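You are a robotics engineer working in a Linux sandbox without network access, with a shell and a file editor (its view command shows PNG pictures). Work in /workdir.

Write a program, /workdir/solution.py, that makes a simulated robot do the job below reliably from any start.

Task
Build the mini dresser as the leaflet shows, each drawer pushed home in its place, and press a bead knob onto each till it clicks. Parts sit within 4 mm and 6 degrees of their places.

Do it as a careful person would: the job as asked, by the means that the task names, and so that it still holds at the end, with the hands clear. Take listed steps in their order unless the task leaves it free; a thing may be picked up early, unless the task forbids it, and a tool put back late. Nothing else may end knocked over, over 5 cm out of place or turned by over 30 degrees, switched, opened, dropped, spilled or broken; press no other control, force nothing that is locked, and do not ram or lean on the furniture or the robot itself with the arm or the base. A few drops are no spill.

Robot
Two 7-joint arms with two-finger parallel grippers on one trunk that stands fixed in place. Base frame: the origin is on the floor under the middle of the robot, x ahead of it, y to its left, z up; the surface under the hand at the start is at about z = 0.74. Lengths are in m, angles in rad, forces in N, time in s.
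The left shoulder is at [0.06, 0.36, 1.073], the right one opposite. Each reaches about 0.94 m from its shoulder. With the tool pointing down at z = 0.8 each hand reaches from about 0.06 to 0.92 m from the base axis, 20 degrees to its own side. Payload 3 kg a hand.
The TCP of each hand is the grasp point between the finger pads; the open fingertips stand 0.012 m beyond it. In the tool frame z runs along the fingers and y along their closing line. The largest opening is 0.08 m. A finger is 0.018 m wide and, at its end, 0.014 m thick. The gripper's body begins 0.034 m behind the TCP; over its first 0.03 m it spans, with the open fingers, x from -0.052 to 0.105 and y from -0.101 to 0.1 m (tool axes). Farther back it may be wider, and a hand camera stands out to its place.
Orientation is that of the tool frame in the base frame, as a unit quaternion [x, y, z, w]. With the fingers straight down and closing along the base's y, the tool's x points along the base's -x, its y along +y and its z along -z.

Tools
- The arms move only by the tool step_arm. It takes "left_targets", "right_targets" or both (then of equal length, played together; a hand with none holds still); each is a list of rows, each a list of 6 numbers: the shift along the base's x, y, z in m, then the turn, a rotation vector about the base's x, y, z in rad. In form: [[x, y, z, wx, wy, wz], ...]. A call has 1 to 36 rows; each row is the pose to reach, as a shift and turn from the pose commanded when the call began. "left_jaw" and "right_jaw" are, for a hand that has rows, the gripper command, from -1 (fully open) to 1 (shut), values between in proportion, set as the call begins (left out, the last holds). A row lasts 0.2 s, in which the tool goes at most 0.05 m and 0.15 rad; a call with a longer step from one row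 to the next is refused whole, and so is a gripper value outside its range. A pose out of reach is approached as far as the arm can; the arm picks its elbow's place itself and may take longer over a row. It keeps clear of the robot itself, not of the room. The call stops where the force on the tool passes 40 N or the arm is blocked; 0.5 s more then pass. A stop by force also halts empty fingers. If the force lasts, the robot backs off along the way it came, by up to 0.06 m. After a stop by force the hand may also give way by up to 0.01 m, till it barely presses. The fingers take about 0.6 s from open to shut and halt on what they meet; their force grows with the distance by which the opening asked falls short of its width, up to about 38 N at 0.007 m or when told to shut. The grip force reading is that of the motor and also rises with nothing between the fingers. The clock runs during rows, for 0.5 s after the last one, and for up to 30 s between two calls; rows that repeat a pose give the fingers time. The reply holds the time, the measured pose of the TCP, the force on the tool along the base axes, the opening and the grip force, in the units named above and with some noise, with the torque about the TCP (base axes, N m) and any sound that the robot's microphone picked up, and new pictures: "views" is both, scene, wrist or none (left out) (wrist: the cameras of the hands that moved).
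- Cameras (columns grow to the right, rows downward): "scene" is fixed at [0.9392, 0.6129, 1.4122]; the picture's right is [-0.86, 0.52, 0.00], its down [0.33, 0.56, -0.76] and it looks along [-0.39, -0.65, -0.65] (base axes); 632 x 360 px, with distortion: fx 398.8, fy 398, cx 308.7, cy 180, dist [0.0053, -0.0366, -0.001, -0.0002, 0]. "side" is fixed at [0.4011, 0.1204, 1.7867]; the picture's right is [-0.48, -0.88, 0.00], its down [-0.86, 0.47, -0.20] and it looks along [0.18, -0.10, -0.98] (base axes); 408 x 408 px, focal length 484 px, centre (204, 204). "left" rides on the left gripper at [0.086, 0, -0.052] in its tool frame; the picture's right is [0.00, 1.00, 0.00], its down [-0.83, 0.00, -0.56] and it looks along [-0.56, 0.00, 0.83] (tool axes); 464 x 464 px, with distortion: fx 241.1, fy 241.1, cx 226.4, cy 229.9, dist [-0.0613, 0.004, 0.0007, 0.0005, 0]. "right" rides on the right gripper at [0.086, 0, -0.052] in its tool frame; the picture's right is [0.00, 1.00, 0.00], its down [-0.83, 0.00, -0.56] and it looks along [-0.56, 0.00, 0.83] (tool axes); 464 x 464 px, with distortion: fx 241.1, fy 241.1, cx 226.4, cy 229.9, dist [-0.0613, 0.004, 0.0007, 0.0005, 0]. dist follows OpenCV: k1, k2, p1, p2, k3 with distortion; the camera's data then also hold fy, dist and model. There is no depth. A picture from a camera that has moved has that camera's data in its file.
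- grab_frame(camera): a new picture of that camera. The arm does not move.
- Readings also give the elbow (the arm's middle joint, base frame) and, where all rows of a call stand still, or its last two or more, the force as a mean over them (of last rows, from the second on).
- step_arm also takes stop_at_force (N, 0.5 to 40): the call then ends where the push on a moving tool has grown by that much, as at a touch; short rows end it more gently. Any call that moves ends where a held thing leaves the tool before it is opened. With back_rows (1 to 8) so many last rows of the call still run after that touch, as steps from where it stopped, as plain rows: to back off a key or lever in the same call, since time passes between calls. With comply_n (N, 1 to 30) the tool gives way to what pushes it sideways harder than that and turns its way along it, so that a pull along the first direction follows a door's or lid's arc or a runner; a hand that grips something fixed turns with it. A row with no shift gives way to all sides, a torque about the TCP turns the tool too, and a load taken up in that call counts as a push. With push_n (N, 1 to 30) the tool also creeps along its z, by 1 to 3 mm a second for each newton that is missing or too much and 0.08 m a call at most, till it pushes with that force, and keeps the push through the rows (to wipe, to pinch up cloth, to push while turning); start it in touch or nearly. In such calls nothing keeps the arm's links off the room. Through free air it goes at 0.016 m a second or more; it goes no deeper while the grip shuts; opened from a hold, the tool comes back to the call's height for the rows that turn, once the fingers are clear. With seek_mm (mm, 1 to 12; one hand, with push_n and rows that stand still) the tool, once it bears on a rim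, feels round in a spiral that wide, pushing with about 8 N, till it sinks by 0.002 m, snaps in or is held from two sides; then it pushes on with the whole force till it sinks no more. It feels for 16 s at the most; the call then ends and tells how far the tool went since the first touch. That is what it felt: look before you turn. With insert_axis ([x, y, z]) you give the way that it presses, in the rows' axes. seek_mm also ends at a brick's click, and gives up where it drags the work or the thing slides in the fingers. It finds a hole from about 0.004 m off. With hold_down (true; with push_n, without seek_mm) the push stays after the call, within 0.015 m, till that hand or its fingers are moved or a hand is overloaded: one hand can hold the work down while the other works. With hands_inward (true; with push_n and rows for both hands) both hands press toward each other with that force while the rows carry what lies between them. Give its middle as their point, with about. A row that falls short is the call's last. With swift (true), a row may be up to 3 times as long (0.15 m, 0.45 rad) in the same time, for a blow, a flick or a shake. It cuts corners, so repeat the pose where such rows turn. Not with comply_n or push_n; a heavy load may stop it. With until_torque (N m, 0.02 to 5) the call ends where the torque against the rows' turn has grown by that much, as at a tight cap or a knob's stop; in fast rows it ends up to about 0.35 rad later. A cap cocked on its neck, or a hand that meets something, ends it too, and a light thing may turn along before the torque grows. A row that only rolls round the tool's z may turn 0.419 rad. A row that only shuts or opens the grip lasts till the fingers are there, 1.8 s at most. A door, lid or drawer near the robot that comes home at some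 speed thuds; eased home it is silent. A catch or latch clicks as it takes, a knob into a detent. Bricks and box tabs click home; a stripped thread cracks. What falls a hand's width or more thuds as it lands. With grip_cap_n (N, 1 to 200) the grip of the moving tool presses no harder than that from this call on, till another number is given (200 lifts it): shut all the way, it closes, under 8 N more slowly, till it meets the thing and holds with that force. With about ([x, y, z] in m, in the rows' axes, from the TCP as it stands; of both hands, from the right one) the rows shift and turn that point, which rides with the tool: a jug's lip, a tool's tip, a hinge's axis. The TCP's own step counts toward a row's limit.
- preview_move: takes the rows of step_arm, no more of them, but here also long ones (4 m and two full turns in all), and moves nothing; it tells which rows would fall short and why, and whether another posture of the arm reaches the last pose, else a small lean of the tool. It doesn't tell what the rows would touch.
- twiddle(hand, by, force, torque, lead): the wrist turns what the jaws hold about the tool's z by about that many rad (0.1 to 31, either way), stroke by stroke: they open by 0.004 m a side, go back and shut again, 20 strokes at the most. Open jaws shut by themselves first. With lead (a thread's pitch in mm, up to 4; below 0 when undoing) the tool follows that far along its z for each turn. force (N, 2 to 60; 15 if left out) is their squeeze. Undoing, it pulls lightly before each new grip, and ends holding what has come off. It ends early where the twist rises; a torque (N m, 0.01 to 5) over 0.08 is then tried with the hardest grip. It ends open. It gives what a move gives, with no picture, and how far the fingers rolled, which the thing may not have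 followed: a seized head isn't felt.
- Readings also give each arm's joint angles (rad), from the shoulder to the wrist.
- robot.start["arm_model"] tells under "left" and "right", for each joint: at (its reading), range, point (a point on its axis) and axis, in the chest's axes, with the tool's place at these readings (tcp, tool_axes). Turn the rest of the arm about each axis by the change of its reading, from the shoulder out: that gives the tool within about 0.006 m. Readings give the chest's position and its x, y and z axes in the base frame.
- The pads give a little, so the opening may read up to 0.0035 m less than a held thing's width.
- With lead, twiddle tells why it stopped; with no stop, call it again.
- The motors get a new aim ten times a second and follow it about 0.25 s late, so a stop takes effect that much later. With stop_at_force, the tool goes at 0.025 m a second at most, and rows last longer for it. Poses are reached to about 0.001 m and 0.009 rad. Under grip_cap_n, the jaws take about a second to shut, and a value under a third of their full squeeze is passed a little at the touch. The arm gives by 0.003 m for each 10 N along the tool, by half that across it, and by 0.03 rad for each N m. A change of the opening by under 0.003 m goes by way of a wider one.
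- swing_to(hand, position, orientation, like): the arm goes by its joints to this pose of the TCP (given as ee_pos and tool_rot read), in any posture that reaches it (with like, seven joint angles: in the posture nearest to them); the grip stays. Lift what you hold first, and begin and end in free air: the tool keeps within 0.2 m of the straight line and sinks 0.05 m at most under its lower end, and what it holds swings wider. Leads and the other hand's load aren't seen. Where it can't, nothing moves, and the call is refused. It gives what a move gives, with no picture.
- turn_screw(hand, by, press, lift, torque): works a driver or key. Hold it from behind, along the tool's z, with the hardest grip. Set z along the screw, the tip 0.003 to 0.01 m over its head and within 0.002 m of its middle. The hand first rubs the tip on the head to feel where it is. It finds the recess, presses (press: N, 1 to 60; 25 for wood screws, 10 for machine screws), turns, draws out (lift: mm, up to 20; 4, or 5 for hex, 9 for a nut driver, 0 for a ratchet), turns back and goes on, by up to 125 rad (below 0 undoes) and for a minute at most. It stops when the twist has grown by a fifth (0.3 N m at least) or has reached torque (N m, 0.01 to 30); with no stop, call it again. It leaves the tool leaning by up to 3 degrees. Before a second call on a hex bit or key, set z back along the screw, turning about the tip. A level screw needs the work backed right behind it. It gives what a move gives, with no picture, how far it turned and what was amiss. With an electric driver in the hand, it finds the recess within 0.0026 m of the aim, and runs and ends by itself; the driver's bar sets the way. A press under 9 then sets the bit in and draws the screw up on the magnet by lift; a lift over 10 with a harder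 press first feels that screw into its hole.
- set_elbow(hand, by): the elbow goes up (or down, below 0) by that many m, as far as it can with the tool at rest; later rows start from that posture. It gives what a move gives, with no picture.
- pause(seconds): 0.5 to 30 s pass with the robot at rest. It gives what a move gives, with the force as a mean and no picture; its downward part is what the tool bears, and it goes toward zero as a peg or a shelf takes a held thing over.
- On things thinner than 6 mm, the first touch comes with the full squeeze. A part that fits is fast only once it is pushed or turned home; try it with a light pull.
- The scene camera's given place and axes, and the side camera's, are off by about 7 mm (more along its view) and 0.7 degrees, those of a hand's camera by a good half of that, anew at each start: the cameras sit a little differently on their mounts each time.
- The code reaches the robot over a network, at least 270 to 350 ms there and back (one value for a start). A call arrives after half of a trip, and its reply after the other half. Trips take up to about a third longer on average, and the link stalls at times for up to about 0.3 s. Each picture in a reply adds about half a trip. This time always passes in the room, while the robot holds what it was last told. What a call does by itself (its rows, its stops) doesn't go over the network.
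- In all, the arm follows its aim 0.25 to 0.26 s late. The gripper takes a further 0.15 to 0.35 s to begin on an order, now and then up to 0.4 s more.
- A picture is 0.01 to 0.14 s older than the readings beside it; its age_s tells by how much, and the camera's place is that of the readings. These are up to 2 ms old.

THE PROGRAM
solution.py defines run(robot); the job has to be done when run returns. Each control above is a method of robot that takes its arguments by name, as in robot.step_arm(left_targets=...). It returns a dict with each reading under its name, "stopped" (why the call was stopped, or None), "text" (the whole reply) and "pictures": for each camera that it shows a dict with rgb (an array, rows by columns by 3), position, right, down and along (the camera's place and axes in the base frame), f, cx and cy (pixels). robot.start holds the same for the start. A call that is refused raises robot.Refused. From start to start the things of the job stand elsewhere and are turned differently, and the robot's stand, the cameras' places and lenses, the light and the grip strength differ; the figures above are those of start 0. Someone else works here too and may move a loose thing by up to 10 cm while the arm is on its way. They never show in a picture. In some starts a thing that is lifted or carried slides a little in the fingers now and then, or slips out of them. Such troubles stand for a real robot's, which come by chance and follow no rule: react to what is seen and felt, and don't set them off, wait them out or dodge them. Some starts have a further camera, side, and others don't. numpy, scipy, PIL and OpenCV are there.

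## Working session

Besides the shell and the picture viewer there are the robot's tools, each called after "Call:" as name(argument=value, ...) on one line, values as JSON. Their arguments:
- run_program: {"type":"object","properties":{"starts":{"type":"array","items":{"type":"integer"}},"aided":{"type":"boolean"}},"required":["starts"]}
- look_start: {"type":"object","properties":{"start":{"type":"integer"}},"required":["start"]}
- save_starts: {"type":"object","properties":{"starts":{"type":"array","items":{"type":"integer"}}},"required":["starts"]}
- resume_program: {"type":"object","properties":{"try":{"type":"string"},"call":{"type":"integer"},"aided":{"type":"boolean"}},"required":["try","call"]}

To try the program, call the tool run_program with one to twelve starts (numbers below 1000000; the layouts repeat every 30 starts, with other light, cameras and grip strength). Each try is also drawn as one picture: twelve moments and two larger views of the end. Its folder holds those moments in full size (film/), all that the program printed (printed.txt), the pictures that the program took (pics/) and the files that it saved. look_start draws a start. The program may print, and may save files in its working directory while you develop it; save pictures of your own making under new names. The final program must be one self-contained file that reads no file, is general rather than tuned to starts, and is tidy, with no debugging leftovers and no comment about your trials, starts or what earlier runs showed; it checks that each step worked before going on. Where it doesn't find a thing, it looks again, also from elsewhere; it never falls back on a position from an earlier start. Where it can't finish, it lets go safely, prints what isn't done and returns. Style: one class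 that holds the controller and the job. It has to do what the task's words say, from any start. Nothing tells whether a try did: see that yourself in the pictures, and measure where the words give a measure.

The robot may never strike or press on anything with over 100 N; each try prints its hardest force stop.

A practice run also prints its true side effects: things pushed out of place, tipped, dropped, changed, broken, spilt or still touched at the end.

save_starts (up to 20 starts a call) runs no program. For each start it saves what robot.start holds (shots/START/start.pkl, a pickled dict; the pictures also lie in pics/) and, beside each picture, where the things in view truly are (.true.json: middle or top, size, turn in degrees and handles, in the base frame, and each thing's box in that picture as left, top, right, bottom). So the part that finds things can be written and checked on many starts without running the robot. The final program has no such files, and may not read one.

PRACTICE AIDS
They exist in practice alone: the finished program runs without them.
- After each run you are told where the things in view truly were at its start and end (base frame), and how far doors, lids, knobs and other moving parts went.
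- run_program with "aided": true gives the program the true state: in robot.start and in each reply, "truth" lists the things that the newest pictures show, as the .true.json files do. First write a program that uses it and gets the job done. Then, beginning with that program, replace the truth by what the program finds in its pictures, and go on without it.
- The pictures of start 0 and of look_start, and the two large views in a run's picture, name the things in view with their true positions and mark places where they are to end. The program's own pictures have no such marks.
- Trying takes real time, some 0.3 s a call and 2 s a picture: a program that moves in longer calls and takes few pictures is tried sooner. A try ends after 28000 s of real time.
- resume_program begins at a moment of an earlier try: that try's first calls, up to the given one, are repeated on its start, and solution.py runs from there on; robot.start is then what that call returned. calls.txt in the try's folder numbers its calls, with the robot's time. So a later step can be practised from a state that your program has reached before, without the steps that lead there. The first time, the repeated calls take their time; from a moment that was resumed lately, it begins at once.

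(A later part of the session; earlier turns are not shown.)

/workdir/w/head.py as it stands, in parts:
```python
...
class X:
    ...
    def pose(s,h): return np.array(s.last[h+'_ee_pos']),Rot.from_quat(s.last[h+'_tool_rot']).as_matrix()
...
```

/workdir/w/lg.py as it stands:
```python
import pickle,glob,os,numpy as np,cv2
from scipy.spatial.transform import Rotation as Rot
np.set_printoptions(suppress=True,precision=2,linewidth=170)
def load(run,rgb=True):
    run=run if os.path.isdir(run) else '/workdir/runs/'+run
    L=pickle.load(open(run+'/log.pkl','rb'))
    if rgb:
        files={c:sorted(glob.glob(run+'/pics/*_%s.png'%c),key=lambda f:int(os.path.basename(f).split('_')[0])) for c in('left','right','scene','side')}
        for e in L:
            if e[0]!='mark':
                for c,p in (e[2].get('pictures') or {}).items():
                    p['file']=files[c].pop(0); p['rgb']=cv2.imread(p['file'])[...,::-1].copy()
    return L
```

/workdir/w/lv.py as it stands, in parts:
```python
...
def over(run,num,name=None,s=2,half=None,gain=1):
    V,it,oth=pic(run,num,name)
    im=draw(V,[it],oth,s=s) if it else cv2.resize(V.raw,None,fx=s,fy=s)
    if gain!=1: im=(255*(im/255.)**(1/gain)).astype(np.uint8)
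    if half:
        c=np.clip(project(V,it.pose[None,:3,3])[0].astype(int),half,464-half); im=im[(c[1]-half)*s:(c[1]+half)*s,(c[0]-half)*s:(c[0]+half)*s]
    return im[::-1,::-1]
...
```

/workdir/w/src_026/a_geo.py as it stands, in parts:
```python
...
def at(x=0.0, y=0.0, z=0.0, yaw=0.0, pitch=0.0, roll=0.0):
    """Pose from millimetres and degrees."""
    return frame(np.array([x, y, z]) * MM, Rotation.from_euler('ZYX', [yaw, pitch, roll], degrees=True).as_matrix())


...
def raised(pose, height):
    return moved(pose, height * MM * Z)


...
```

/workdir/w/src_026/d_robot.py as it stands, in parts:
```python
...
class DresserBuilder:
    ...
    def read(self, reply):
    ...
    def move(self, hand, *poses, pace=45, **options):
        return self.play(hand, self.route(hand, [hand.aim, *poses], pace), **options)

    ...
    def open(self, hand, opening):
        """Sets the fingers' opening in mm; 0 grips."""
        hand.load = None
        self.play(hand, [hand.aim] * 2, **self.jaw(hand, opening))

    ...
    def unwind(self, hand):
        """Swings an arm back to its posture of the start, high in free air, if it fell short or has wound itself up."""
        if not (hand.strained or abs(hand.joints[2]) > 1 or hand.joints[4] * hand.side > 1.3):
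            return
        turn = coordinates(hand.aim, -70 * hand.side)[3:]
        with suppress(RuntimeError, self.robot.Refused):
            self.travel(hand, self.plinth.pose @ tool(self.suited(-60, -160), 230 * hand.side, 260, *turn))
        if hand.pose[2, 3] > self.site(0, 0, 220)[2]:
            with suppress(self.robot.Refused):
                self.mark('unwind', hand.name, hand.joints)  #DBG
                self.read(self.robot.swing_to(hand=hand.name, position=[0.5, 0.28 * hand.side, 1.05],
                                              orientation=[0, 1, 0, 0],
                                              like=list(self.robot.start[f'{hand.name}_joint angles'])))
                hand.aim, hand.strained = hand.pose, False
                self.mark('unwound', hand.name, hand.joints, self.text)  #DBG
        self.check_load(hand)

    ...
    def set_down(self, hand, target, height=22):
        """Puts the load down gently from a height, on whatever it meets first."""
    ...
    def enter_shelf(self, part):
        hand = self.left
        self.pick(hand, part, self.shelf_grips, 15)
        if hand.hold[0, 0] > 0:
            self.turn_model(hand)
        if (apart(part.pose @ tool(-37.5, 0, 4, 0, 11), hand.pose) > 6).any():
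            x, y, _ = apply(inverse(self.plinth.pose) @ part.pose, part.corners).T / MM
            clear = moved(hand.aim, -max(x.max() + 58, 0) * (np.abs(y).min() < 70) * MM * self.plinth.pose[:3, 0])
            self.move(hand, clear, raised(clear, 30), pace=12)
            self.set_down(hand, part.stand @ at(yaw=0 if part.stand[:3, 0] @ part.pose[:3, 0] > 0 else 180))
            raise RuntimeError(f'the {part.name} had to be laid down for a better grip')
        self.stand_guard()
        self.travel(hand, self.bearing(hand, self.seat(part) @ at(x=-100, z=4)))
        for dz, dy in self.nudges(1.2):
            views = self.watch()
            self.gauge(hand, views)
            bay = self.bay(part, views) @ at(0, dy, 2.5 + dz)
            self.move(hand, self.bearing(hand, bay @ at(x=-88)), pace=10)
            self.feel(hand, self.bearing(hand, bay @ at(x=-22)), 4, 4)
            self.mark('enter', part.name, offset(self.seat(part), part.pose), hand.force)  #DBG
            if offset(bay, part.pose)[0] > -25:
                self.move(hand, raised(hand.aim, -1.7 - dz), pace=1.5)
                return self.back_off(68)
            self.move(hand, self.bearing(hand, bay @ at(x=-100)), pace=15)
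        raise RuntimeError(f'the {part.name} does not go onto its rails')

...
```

Call:
run_program(starts=[211,213,217,220])

```text
start 211: the program ran to its end; ended at 1450 s after 828 calls; force stops 0; side effects: none; picture: runs/026_start211/film.png
truly, at the start (base frame, m): side panel middle [0.61, 0.282, 0.805], turned 0.0 degrees; middle panel middle [0.61, 0.235, 0.805], turned 0.0 degrees; side panel middle [0.61, 0.188, 0.805], turned -180.0 degrees; wide panel middle [0.52, 0.235, 0.805], turned -90.0 degrees; card shelf middle [0.6, 0.38, 0.759], turned -90.0 degrees; card shelf middle [0.475, 0.38, 0.759], turned -90.0 degrees; dresser top middle [0.409, 0.188, 0.761], turned -91.0 degrees; card drawer middle [0.468, -0.2, 0.769], turned -90.0 degrees; card drawer middle [0.593, -0.11, 0.769], turned -90.0 degrees; card drawer middle [0.468, -0.11, 0.769], turned -90.0 degrees; card drawer middle [0.593, -0.2, 0.769], turned -90.0 degrees; bead knob middle [0.612, -0.29, 0.756], turned -90.0 degrees; bead knob middle [0.552, -0.29, 0.756], turned -90.0 degrees; bead knob middle [0.492, -0.29, 0.756], turned -90.0 degrees; bead knob middle [0.432, -0.29, 0.756], turned -90.0 degrees; mini dresser board middle [0.515, 0.045, 0.75], turned -90.0 degrees
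truly, at the end (base frame, m): side panel middle [0.581, 0.103, 0.809], turned 0.0 degrees; middle panel middle [0.581, 0.045, 0.809], turned 0.0 degrees; side panel middle [0.581, -0.013, 0.809], turned 180.0 degrees; wide panel middle [0.628, 0.044, 0.809], turned -90.0 degrees; card shelf middle [0.584, 0.076, 0.813], turned -90.0 degrees; card shelf middle [0.584, 0.015, 0.812], turned 90.0 degrees; dresser top middle [0.587, 0.045, 0.872], turned -90.0 degrees; card drawer middle [0.579, 0.075, 0.787], turned -90.0 degrees; card drawer middle [0.579, 0.014, 0.787], turned -90.0 degrees; card drawer middle [0.58, 0.076, 0.836], turned -90.0 degrees; card drawer middle [0.581, 0.014, 0.836], turned -90.0 degrees; bead knob middle [0.534, 0.014, 0.836], turned -90.0 degrees; bead knob middle [0.533, 0.076, 0.836], turned -90.0 degrees; bead knob middle [0.533, 0.014, 0.787], turned -90.0 degrees; bead knob middle [0.532, 0.074, 0.787], turned -90.0 degrees; mini dresser board middle [0.515, 0.045, 0.75], turned -90.0 degrees
teal drawer: the teal drawer slipped out of the fingers
blue drawer: the blue drawer slipped out of the fingers
The dresser is built.

start 213: the program ran to its end; ended at 1406 s after 807 calls; force stops 0; side effects: none; picture: runs/026_start213/film.png
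truly, at the start (base frame, m): side panel middle [0.76, 0.282, 0.805], turned 0.0 degrees; middle panel middle [0.76, 0.235, 0.805], turned 0.0 degrees; side panel middle [0.76, 0.188, 0.805], turned -180.0 degrees; wide panel middle [0.67, 0.235, 0.805], turned -90.0 degrees; card shelf middle [0.75, 0.38, 0.759], turned -90.0 degrees; card shelf middle [0.625, 0.38, 0.759], turned -90.0 degrees; dresser top middle [0.572, 0.071, 0.761], turned -27.0 degrees; card drawer middle [0.618, -0.2, 0.769], turned -90.0 degrees; card drawer middle [0.743, -0.11, 0.769], turned -90.0 degrees; card drawer middle [0.618, -0.11, 0.769], turned -90.0 degrees; card drawer middle [0.743, -0.2, 0.769], turned -90.0 degrees; bead knob middle [0.762, -0.29, 0.756], turned -90.0 degrees; bead knob middle [0.702, -0.29, 0.756], turned -90.0 degrees; bead knob middle [0.642, -0.29, 0.756], turned -90.0 degrees; bead knob middle [0.582, -0.29, 0.756], turned -90.0 degrees; mini dresser board middle [0.665, 0.045, 0.75], turned -90.0 degrees
truly, at the end (base frame, m): side panel middle [0.735, 0.103, 0.809], turned 0.0 degrees; middle panel middle [0.734, 0.046, 0.809], turned 0.0 degrees; side panel middle [0.734, -0.013, 0.809], turned 180.0 degrees; wide panel middle [0.781, 0.045, 0.809], turned -90.0 degrees; card shelf middle [0.736, 0.077, 0.812], turned -90.0 degrees; card shelf middle [0.736, 0.015, 0.813], turned -91.0 degrees; dresser top middle [0.74, 0.046, 0.872], turned -90.0 degrees; card drawer middle [0.733, 0.076, 0.787], turned -90.0 degrees; card drawer middle [0.732, 0.015, 0.787], turned -90.0 degrees; card drawer middle [0.732, 0.077, 0.836], turned -91.0 degrees; card drawer middle [0.734, 0.014, 0.836], turned -90.0 degrees; bead knob middle [0.687, 0.015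, 0.836], turned -90.0 degrees; bead knob middle [0.686, 0.076, 0.787], turned -90.0 degrees; bead knob middle [0.686, 0.077, 0.836], turned -91.0 degrees; bead knob middle [0.685, 0.015, 0.787], turned -90.0 degrees; mini dresser board middle [0.668, 0.046, 0.75], turned -90.0 degrees
left shelf: the left shelf is not seen in the fingers
left shelf: the left shelf had to be laid down for a better grip
orange knob: the orange knob slipped out of the fingers
The dresser is built.

start 217: the program ran to its end; ended at 1317 s after 715 calls; force stops 0; side effects: none; picture: runs/026_start217/film.png
truly, at the start (base frame, m): side panel middle [0.56, 0.332, 0.805], turned 0.0 degrees; middle panel middle [0.56, 0.285, 0.805], turned 0.0 degrees; side panel middle [0.56, 0.238, 0.805], turned -180.0 degrees; wide panel middle [0.47, 0.285, 0.805], turned -90.0 degrees; card shelf middle [0.55, 0.43, 0.759], turned -90.0 degrees; card shelf middle [0.425, 0.43, 0.759], turned -90.0 degrees; dresser top middle [0.372, 0.295, 0.761], turned 75.0 degrees; card drawer middle [0.418, -0.15, 0.769], turned -90.0 degrees; card drawer middle [0.543, -0.06, 0.769], turned -90.0 degrees; card drawer middle [0.418, -0.06, 0.769], turned -90.0 degrees; card drawer middle [0.543, -0.15, 0.769], turned -90.0 degrees; bead knob middle [0.561, -0.24, 0.756], turned -90.0 degrees; bead knob middle [0.501, -0.24, 0.756], turned -90.0 degrees; bead knob middle [0.441, -0.24, 0.756], turned -90.0 degrees; bead knob middle [0.381, -0.24, 0.756], turned -90.0 degrees; mini dresser leaflet middle [0.739, 0.159, 0.873], turned -89.0 degrees
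truly, at the end (base frame, m): side panel middle [0.531, 0.153, 0.809], turned 0.0 degrees; middle panel middle [0.531, 0.096, 0.809], turned 0.0 degrees; side panel middle [0.531, 0.037, 0.809], turned -180.0 degrees; wide panel middle [0.578, 0.095, 0.809], turned -90.0 degrees; card shelf middle [0.533, 0.127, 0.812], turned -90.0 degrees; card shelf middle [0.534, 0.065, 0.813], turned 90.0 degrees; dresser top middle [0.537, 0.096, 0.872], turned -90.0 degrees; card drawer middle [0.529, 0.126, 0.787], turned -90.0 degrees; card drawer middle [0.529, 0.066, 0.787], turned -89.0 degrees; card drawer middle [0.529, 0.126, 0.836], turned -91.0 degrees; card drawer middle [0.531, 0.066, 0.836], turned -90.0 degrees; bead knob middle [0.483, 0.127, 0.836], turned -91.0 degrees; bead knob middle [0.482, 0.065, 0.787], turned -89.0 degrees; bead knob middle [0.484, 0.066, 0.836], turned -90.0 degrees; bead knob middle [0.482, 0.125, 0.787], turned -90.0 degrees; grooved plinth middle [0.535, 0.095, 0.757], turned -90.0 degrees
top: the top slipped out of the fingers
The dresser is built.

start 220: the program ran to its end; ended at 1364 s after 772 calls; force stops 0; side effects: none; picture: runs/026_start220/film.png
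truly, at the start (base frame, m): side panel middle [0.61, 0.332, 0.805], turned 0.0 degrees; middle panel middle [0.61, 0.285, 0.805], turned 0.0 degrees; side panel middle [0.61, 0.238, 0.805], turned -180.0 degrees; wide panel middle [0.52, 0.285, 0.805], turned -90.0 degrees; card shelf middle [0.6, 0.43, 0.759], turned -90.0 degrees; card shelf middle [0.475, 0.43, 0.759], turned -90.0 degrees; dresser top middle [0.425, 0.092, 0.761], turned -20.0 degrees; card drawer middle [0.468, -0.15, 0.769], turned -90.0 degrees; card drawer middle [0.593, -0.06, 0.769], turned -90.0 degrees; card drawer middle [0.468, -0.06, 0.769], turned -90.0 degrees; card drawer middle [0.593, -0.15, 0.769], turned -90.0 degrees; bead knob middle [0.611, -0.24, 0.756], turned -90.0 degrees; bead knob middle [0.551, -0.24, 0.756], turned -90.0 degrees; bead knob middle [0.491, -0.24, 0.756], turned -90.0 degrees; bead knob middle [0.431, -0.24, 0.756], turned -90.0 degrees; grooved plinth middle [0.585, 0.095, 0.757], turned -90.0 degrees
truly, at the end (base frame, m): side panel middle [0.581, 0.152, 0.809], turned 0.0 degrees; middle panel middle [0.581, 0.095, 0.809], turned 0.0 degrees; side panel middle [0.581, 0.037, 0.809], turned 180.0 degrees; wide panel middle [0.628, 0.094, 0.809], turned -90.0 degrees; card shelf middle [0.582, 0.125, 0.812], turned -90.0 degrees; card shelf middle [0.583, 0.064, 0.812], turned 90.0 degrees; dresser top middle [0.587, 0.095, 0.872], turned -90.0 degrees; card drawer middle [0.579, 0.125, 0.787], turned -90.0 degrees; card drawer middle [0.579, 0.064, 0.787], turned -90.0 degrees; card drawer middle [0.579, 0.124, 0.836], turned -90.0 degrees; card drawer middle [0.58, 0.065, 0.836], turned -90.0 degrees; bead knob middle [0.534, 0.065,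 0.836], turned -90.0 degrees; bead knob middle [0.532, 0.125, 0.787], turned -90.0 degrees; bead knob middle [0.532, 0.064, 0.787], turned -90.0 degrees; bead knob middle [0.532, 0.125, 0.836], turned -90.0 degrees; mini dresser board middle [0.515, 0.095, 0.75], turned -90.0 degrees
top: the top slipped out of the fingers
pink drawer: the pink drawer has slid in the fingers
orange knob: the orange knob slipped out of the fingers
The dresser is built.
```

```bash
cd /workdir/w; cat > t29.py <<'E'
# high forces, unwinds, odd replies
import sys
from vt import *
np.set_printoptions(suppress=True,precision=1,linewidth=200)
for r in sorted(glob.glob('/workdir/runs/'+sys.argv[1])):
    L=load(r,False); step='survey'; n=-1; F={}; sw=0; odd=[]; cpu=0; tp=None
    for e in L:
        if tp is not None and e[0]!='mark': cpu=max(cpu,e[4]-tp)
        if e[0]!='mark': tp=e[4]
        if e[0]=='mark':
            if e[2][0]=='step': step=e[2][1]
            continue
        n+=1; R=e[2]
        if 'refused' in R: odd.append((n,step,e[0],R['refused'][:80])); continue
        if e[0]=='swing_to': sw+=1
        if e[0] in('step_arm','swing_to'):
            for h in('left','right'):
                f=np.linalg.norm(R[h+'_wrist_force'])
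                if f>float(sys.argv[2]) and f>F.get(step,(0,))[0]: F[step]=(f,n,np.array(R[h+'_wrist_force']))
            for l in R['text'].split('\n'):
                if any(w in l for w in('leant','blocked','out of reach','limit','thud','crack','pop')): odd.append((n,step,l[:70]))
    print(r[-12:],'swings',sw,'cpu %.0f'%cpu,'; '.join('%s #%d %s'%(k,v[1],v[2]) for k,v in F.items()),odd[:5])
E
python t29.py '026*' 7; python lv.py 026_start213 'left shelf' | grep -v creep | cut -c1-150 | head -40
```

```text
026_start211 swings 12 cpu 12 back panel #74 [-1.  -1.   8.9]; right panel #115 [ 0.5 -0.3  8.5]; top #268 [-1.9 -0.4  8.5] []
026_start213 swings 11 cpu 8 back panel #53 [-1.4  1.3  8.8]; left shelf #226 [-14.    1.6   7.2] []
026_start217 swings 10 cpu 14  []
026_start220 swings 8 cpu 7  [(214, 'top', 'heard: thud'), (576, 'teal knob', 'swing_to', 'it found no way there; nothing moved')]
#204 step left shelf 0
   unwind left [0.8 -0.2 -0.7 2.5 -0.4 0.4 0.4]
   unwound left [0.2 -0.3 0.0 2.4 0.0 1.0 0.2] time_s: 379.8
left_ee_pos: [0.4995, 0.2801, 1.0505]
left_tool_rot: [-0.001, 1.0, -0.001, -0.001]
left_wrist_force: [0.0, -1.5, 0.1]
left_ft_torque: [0.01, -0.04, 0.0]
left_gripper_width: 0.0095
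left_grasp_force: 0.0
left_joint angles: [0.159, -0.278, 0.019, 2.429, 0.009, 0.99, 0.175]
left_elbow: [0.0537, 0.361, 1.403]
right_ee_pos: [0.5768, -0.1823, 0.9736]
right_tool_rot: [-0.442, 0.851, 0.133, 0.252]
right_wrist_force: [0.1, -0.6, -0.1]
right_ft_torque: [0.03, -0.01, 0.06]
right_gripper_width: 0.08
right_grasp_force: 0.1
right_joint angles: [0.349, 0.028, -0.012, 2.417, 1.018, 0.386, -1.522]
right_elbow: [0.1474, -0.3296, 1.3885]
chest position: [-0.0001, 0.0, 1.0731]
chest axes: [[1.0, 0.0, 0.0001], [0.0, 1.0, 0.0], [-0.0001, 0.0, 1.0]]
   fit plinth 0.22 v[45] seat [0.0 0.0 0.0 0.0 0.0 0.0] 
   fit left shelf 0.03 v[45, 46] seat [-101.2 0.6 4.8 -0.9 2.6 0.4] 
   slid left shelf [-1.5 -0.2 -13.9 0.1 6.8 -0.3]
   sway left shelf [-0.5 0.1]
   enter left shelf [-50.0 -0.0 3.3 -0.1 -0.2 -0.1] [-0.8 1.0 2.9]
   fit plinth 0.14 v[47] seat [0.0 0.0 0.0 0.0 0.0 0.0] 
   fit left shelf 0.00 v[47, 48] seat [-103.7 -0.3 2.9 0.3 4.2 0.7] 
   fit left shelf 0.00 v[47, 48] seat [-100.1 0.0 -6.3 -0.0 3.4 -0.1] 
   fit left shelf 0.02 v[47, 48] seat [-84.6 0.7 -17.9 0.2 -8.2 0.6] 
   fit left shelf 0.01 v[47, 48] seat [-99.7 -0.3 -19.3 0.0 -6.1 0.9] 
   fit left shelf 0.00 v[47, 48] seat [-106.1 -0.2 -1.5 -0.3 8.2 0.7] 
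   fit left shelf 0.00 v[47, 48] seat [-92.6 -0.1 -13.7 0.2 5.1 0.4] 
   fit left shelf 0.03 v[47, 48] seat [-82.7 0.2 -27.6 0.2 4.0 0.2] 
   fit left shelf 0.02 v[47, 48] seat [-104.2 0.3 -29.0 0.1 10.8 0.3] 
   fit left shelf 0.00 v[47, 48] seat [-98.2 -0.7 2.9 -0.1 -8.7 0.1] 
   fit left shelf 0.00 v[47, 48] seat [-101.2 0.6 2.0 0.4 -5.5 0.6] 
   fit left shelf 0.02 v[47, 48] seat [-83.1 0.1 -16.4 0.2 -11.5 0.4] 
   fit left shelf 0.01 v[47, 48] seat [-97.1 -0.5 -17.4 0.3 -11.4 0.4] 
   fit left shelf 0.00 v[47, 48] seat [-73.4 1.1 -7.3 0.1 14.7 -0.3] 
```

```bash
cd /workdir/w; sed -i "s/self.mark('unwound', hand.name, hand.joints, self.text)/self.mark('unwound', hand.name, hand.joints)/" src/d_robot.py; python lv.py 026_start213 'left shelf' -a | grep -v 'creep\|^left_\|^right_\|^chest\|fit left shelf 0.0' | cut -c1-160 | sed -n 12,44p; python lv.py 026_start213 'right shelf' -f | grep 'fit plinth\|slid\|enter' | cut -c1-120; sed -n 40,60p lv.py
```

```text
  #217 399s l r17 [-139.7 30.1 54.3 -0.2 14.0 0.0] F [0.2 -0.4 -0.4] w53.3  
   fit plinth 0.22 v[45] seat [0.0 0.0 0.0 0.0 0.0 0.0] 
   slid left shelf [-1.5 -0.2 -13.9 0.1 6.8 -0.3]
   sway left shelf [-0.5 0.1]
  #220 403s l r3 [-127.8 30.4 62.7 0.5 20.9 -0.1] F [-0.6 -0.5 0.4] w53.3  
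  #221 406s l r17 [-90.6 30.1 62.3 0.5 21.0 -0.1] F [-0.8 1.0 2.9] w53.3 stopped in row 12 (left hand): TOUCH 
   enter left shelf [-50.0 -0.0 3.3 -0.1 -0.2 -0.1] [-0.8 1.0 2.9]
  #222 408s l r5 [-139.7 29.5 61.4 0.9 20.7 0.4] F [-0.3 -0.3 0.3] w53.3  
   fit plinth 0.14 v[47] seat [0.0 0.0 0.0 0.0 0.0 0.0] 
   setback left shelf the left shelf is not seen in the fingers
#224 step left shelf 1
  #225 414s l r4 [-139.1 29.5 91.4 1.0 20.7 0.5] F [-1.1 -0.4 -0.7] w53.3  
  #226 418s l r18 [-31.8 333.3 31.5 0.8 20.3 0.3] F [-14.0 1.6 7.2] w53.3  
  #227 420s l r7 [-30.4 333.7 29.2 0.6 20.4 -0.0] F [-3.1 0.2 1.3] w53.3 stopped in row 2 (left hand): TOUCH 
  #228 421s l r2 [-28.0 333.2 30.2 0.5 21.0 -0.1] F [-0.1 0.0 0.4] w66.3  
  #229 423s l r4 [-27.0 332.8 80.9 0.6 21.0 -0.0] F [0.6 -0.5 -0.5] w66.3  
   setback left shelf the left shelf had to be laid down for a better grip
#229 step left shelf 2
  #231 424s l r2 [-23.7 333.9 64.5 0.1 14.4 -0.4] F [0.5 -0.4 -0.2] w66.3  
   fit left shelf 0.26 v[49] at [0.8 334.3 -5.9 0.0 0.0 -0.5] 
   spot left shelf 0.91 v[49] at [-4.9 334.3 -5.9 1.0 0.2 179.6] 
  #234 427s l r1 [-40.3 333.8 63.9 -0.4 13.7 -0.2] F [-0.2 -1.0 -0.1] w66.3  
  #237 430s l r1 [-39.7 333.5 43.8 -0.4 13.6 -0.2] F [1.0 0.5 0.5] w66.3  
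  #238 432s l r9 [-40.9 334.5 2.1 -0.4 13.6 -0.2] F [-0.4 -1.0 -0.3] w66.3  
  #239 434s l r4 [-41.9 334.1 -0.9 -0.4 13.6 -0.2] F [0.1 0.3 -0.2] w66.3  
  #240 435s l r1 [-41.9 334.0 -1.9 -0.4 13.6 -0.2] F [0.3 0.1 0.6] w66.3  
  #241 437s l r2 [-41.7 334.4 -1.8 -0.4 13.8 -0.0] F [0.3 -0.5 -0.4] w53.5  
  #242 438s l r2 [-41.6 334.5 12.8 -0.4 13.8 -0.0] F [-1.0 -0.2 -0.7] w53.5  
  #243 443s l r17 [-139.9 30.7 54.5 -0.2 14.0 -0.2] F [-0.1 0.6 0.5] w53.5  
   slid left shelf [0.6 -0.4 -0.4 0.1 -0.1 -0.4]
   sway left shelf [-0.1 0.6]
  #246 447s l r3 [-128.6 31.1 53.4 0.5 14.0 -0.1] F [0.5 0.2 0.2] w53.5  
  #247 451s l r17 [-63.0 29.7 53.0 0.5 14.0 -0.1] F [0.3 -0.1 0.1] w53.5  
   fit plinth 0.68 v[40] seat [0.0 0.0 0.0 0.0 0.0 0.0] 
   slid right shelf [0.7 -0.5 0.4 0.1 0.0 -0.7]
   enter right shelf [-23.0 0.1 1.2 0.1 -0.0 0.4] [-0.1 0.0 0.0]
   fit plinth 0.76 v[42] seat [0.0 0.0 0.0 0.0 0.0 0.0] 
                if c in files: pics[c]=(p,files[c].pop(0))
        elif e[2][0]=='view' and e[2][1]==num:
            a=e[2]; p,f=pics[a[2]]; p=dict(p,rgb=cv2.imread(f)[...,::-1].copy()); V=develop(p); V.raw=p['rgb']; V.camera=a[3]; V.file=f
            for pose,o in a[4]: b=copy(hand_shape(round(o))); b.pose=pose; V.blind.append(b)
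        elif e[2][0]=='anchor' and e[2][1]==num: V.camera=e[2][2]
        elif e[2][0] in('fit','spot','cal') and num in e[2][5] and (name is None or e[2][1]==name): best=e[2]
    if best:
        for k,p in best[6].items(): K[k].pose=p
        it=K[best[1]]; it.pose=best[3]; it.prior=best[2]
        return V,it,[k for k in K.values() if k.pose is not None and k is not it]
    return V,None,[]
def over(run,num,name=None,s=2,half=None,gain=1):
    V,it,oth=pic(run,num,name)
    im=draw(V,[it],oth,s=s) if it else cv2.resize(V.raw,None,fx=s,fy=s)
    if gain!=1: im=(255*(im/255.)**(1/gain)).astype(np.uint8)
    if half:
        c=np.clip(project(V,it.pose[None,:3,3])[0].astype(int),half,464-half); im=im[(c[1]-half)*s:(c[1]+half)*s,(c[0]-half)*s:(c[0]+half)*s]
    return im[::-1,::-1]
if __name__=='__main__':
    A=[a for a in sys.argv[1:] if a[0]!='-']
    show(A[0],A[1] if A[1:] else '.','-a' in sys.argv,'-f' in sys.argv)
```

```bash
cd /workdir/w; python - <<'E'
from lv import *
r='026_start213'
ims=[over(r,n,'left shelf',s=2,half=130,gain=1.3) for n in (45,46,47,48)]
cv2.imwrite('a.png',np.vstack([np.hstack(ims[:2]),np.hstack(ims[2:])])[...,::-1])
E
```

```text
(no output)
```

View /workdir/w/a.png

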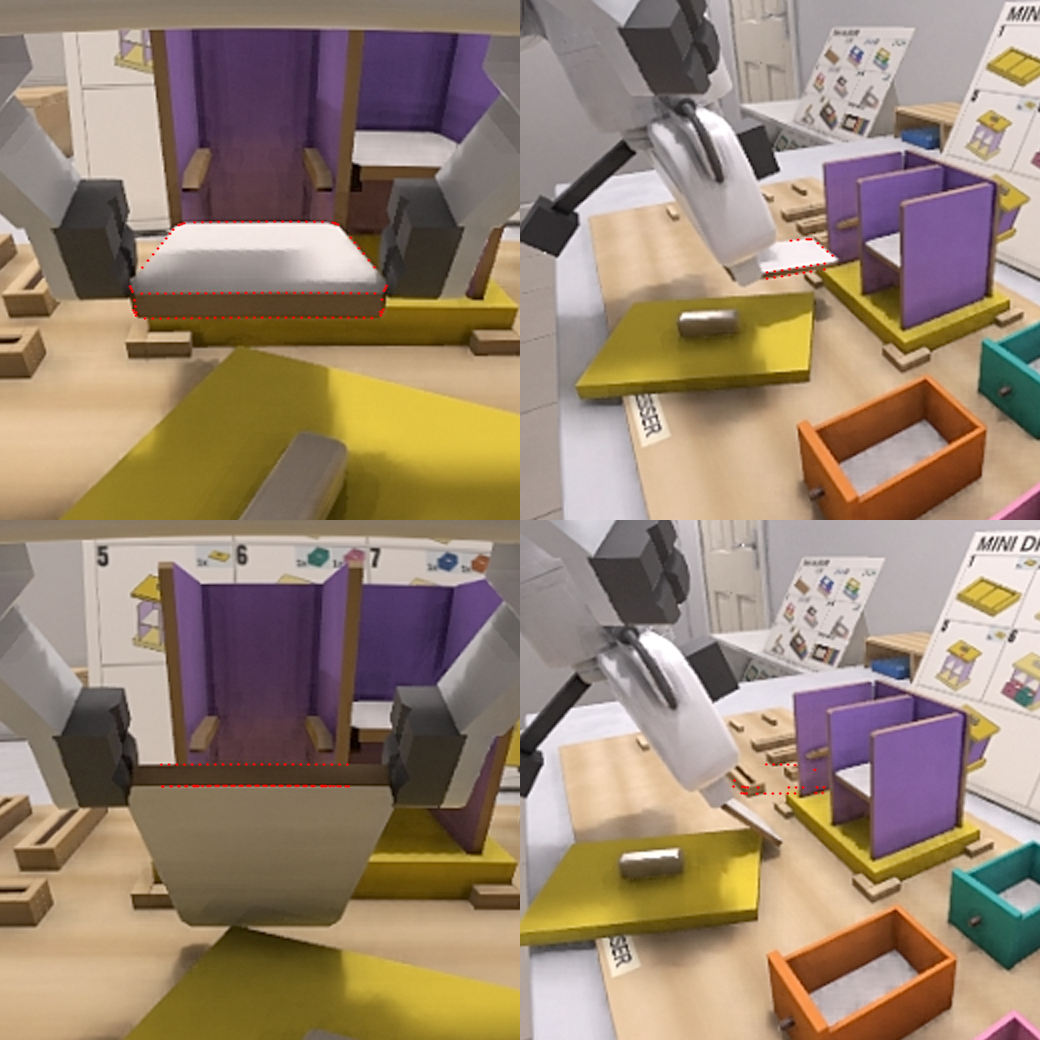

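```bash
cd /workdir/w; python - <<'E'
p='src/d_robot.py'; s=open(p).read()
def rep(a,b):
    global s
    assert s.count(a)==1,a; s=s.replace(a,b)
rep('''            self.move(hand, clear, raised(clear, 30), pace=12)
            self.set_down(hand, part.stand @ at(yaw=0 if part.stand[:3, 0] @ part.pose[:3, 0] > 0 else 180))
''','''            self.move(hand, clear, raised(clear, 30), pace=12)
            self.set_down(hand, part.stand @ at(yaw=0 if part.stand[:3, 0] @ part.pose[:3, 0] > 0 else 180), 75)
''')
open(p,'w').write(s)
p='src/a_geo.py'; s=open(p).read()
s='''"""Builds the mini dresser: panels, shelves, top, drawers and bead knobs, in the leaflet's order.

The parts are found by their colour in the hand cameras' pictures and measured by fitting their models to the edges
there. Every fit is made by feel and checked in a new picture. Poses are 4 x 4 matrices in metres; lengths and angles
written as plain numbers are millimetres and degrees.
"""

'''+s
open(p,'w').write(s)
E
python build.py; OMP_NUM_THREADS=1 python fast.py 0 | head -3; cp -r src src_027
```

```text
1494 lines
== 0 ((685, -5), (-175, -28, -176))
The dresser is built.
  calls 451 rows 2287 pics 83 swings 0
```

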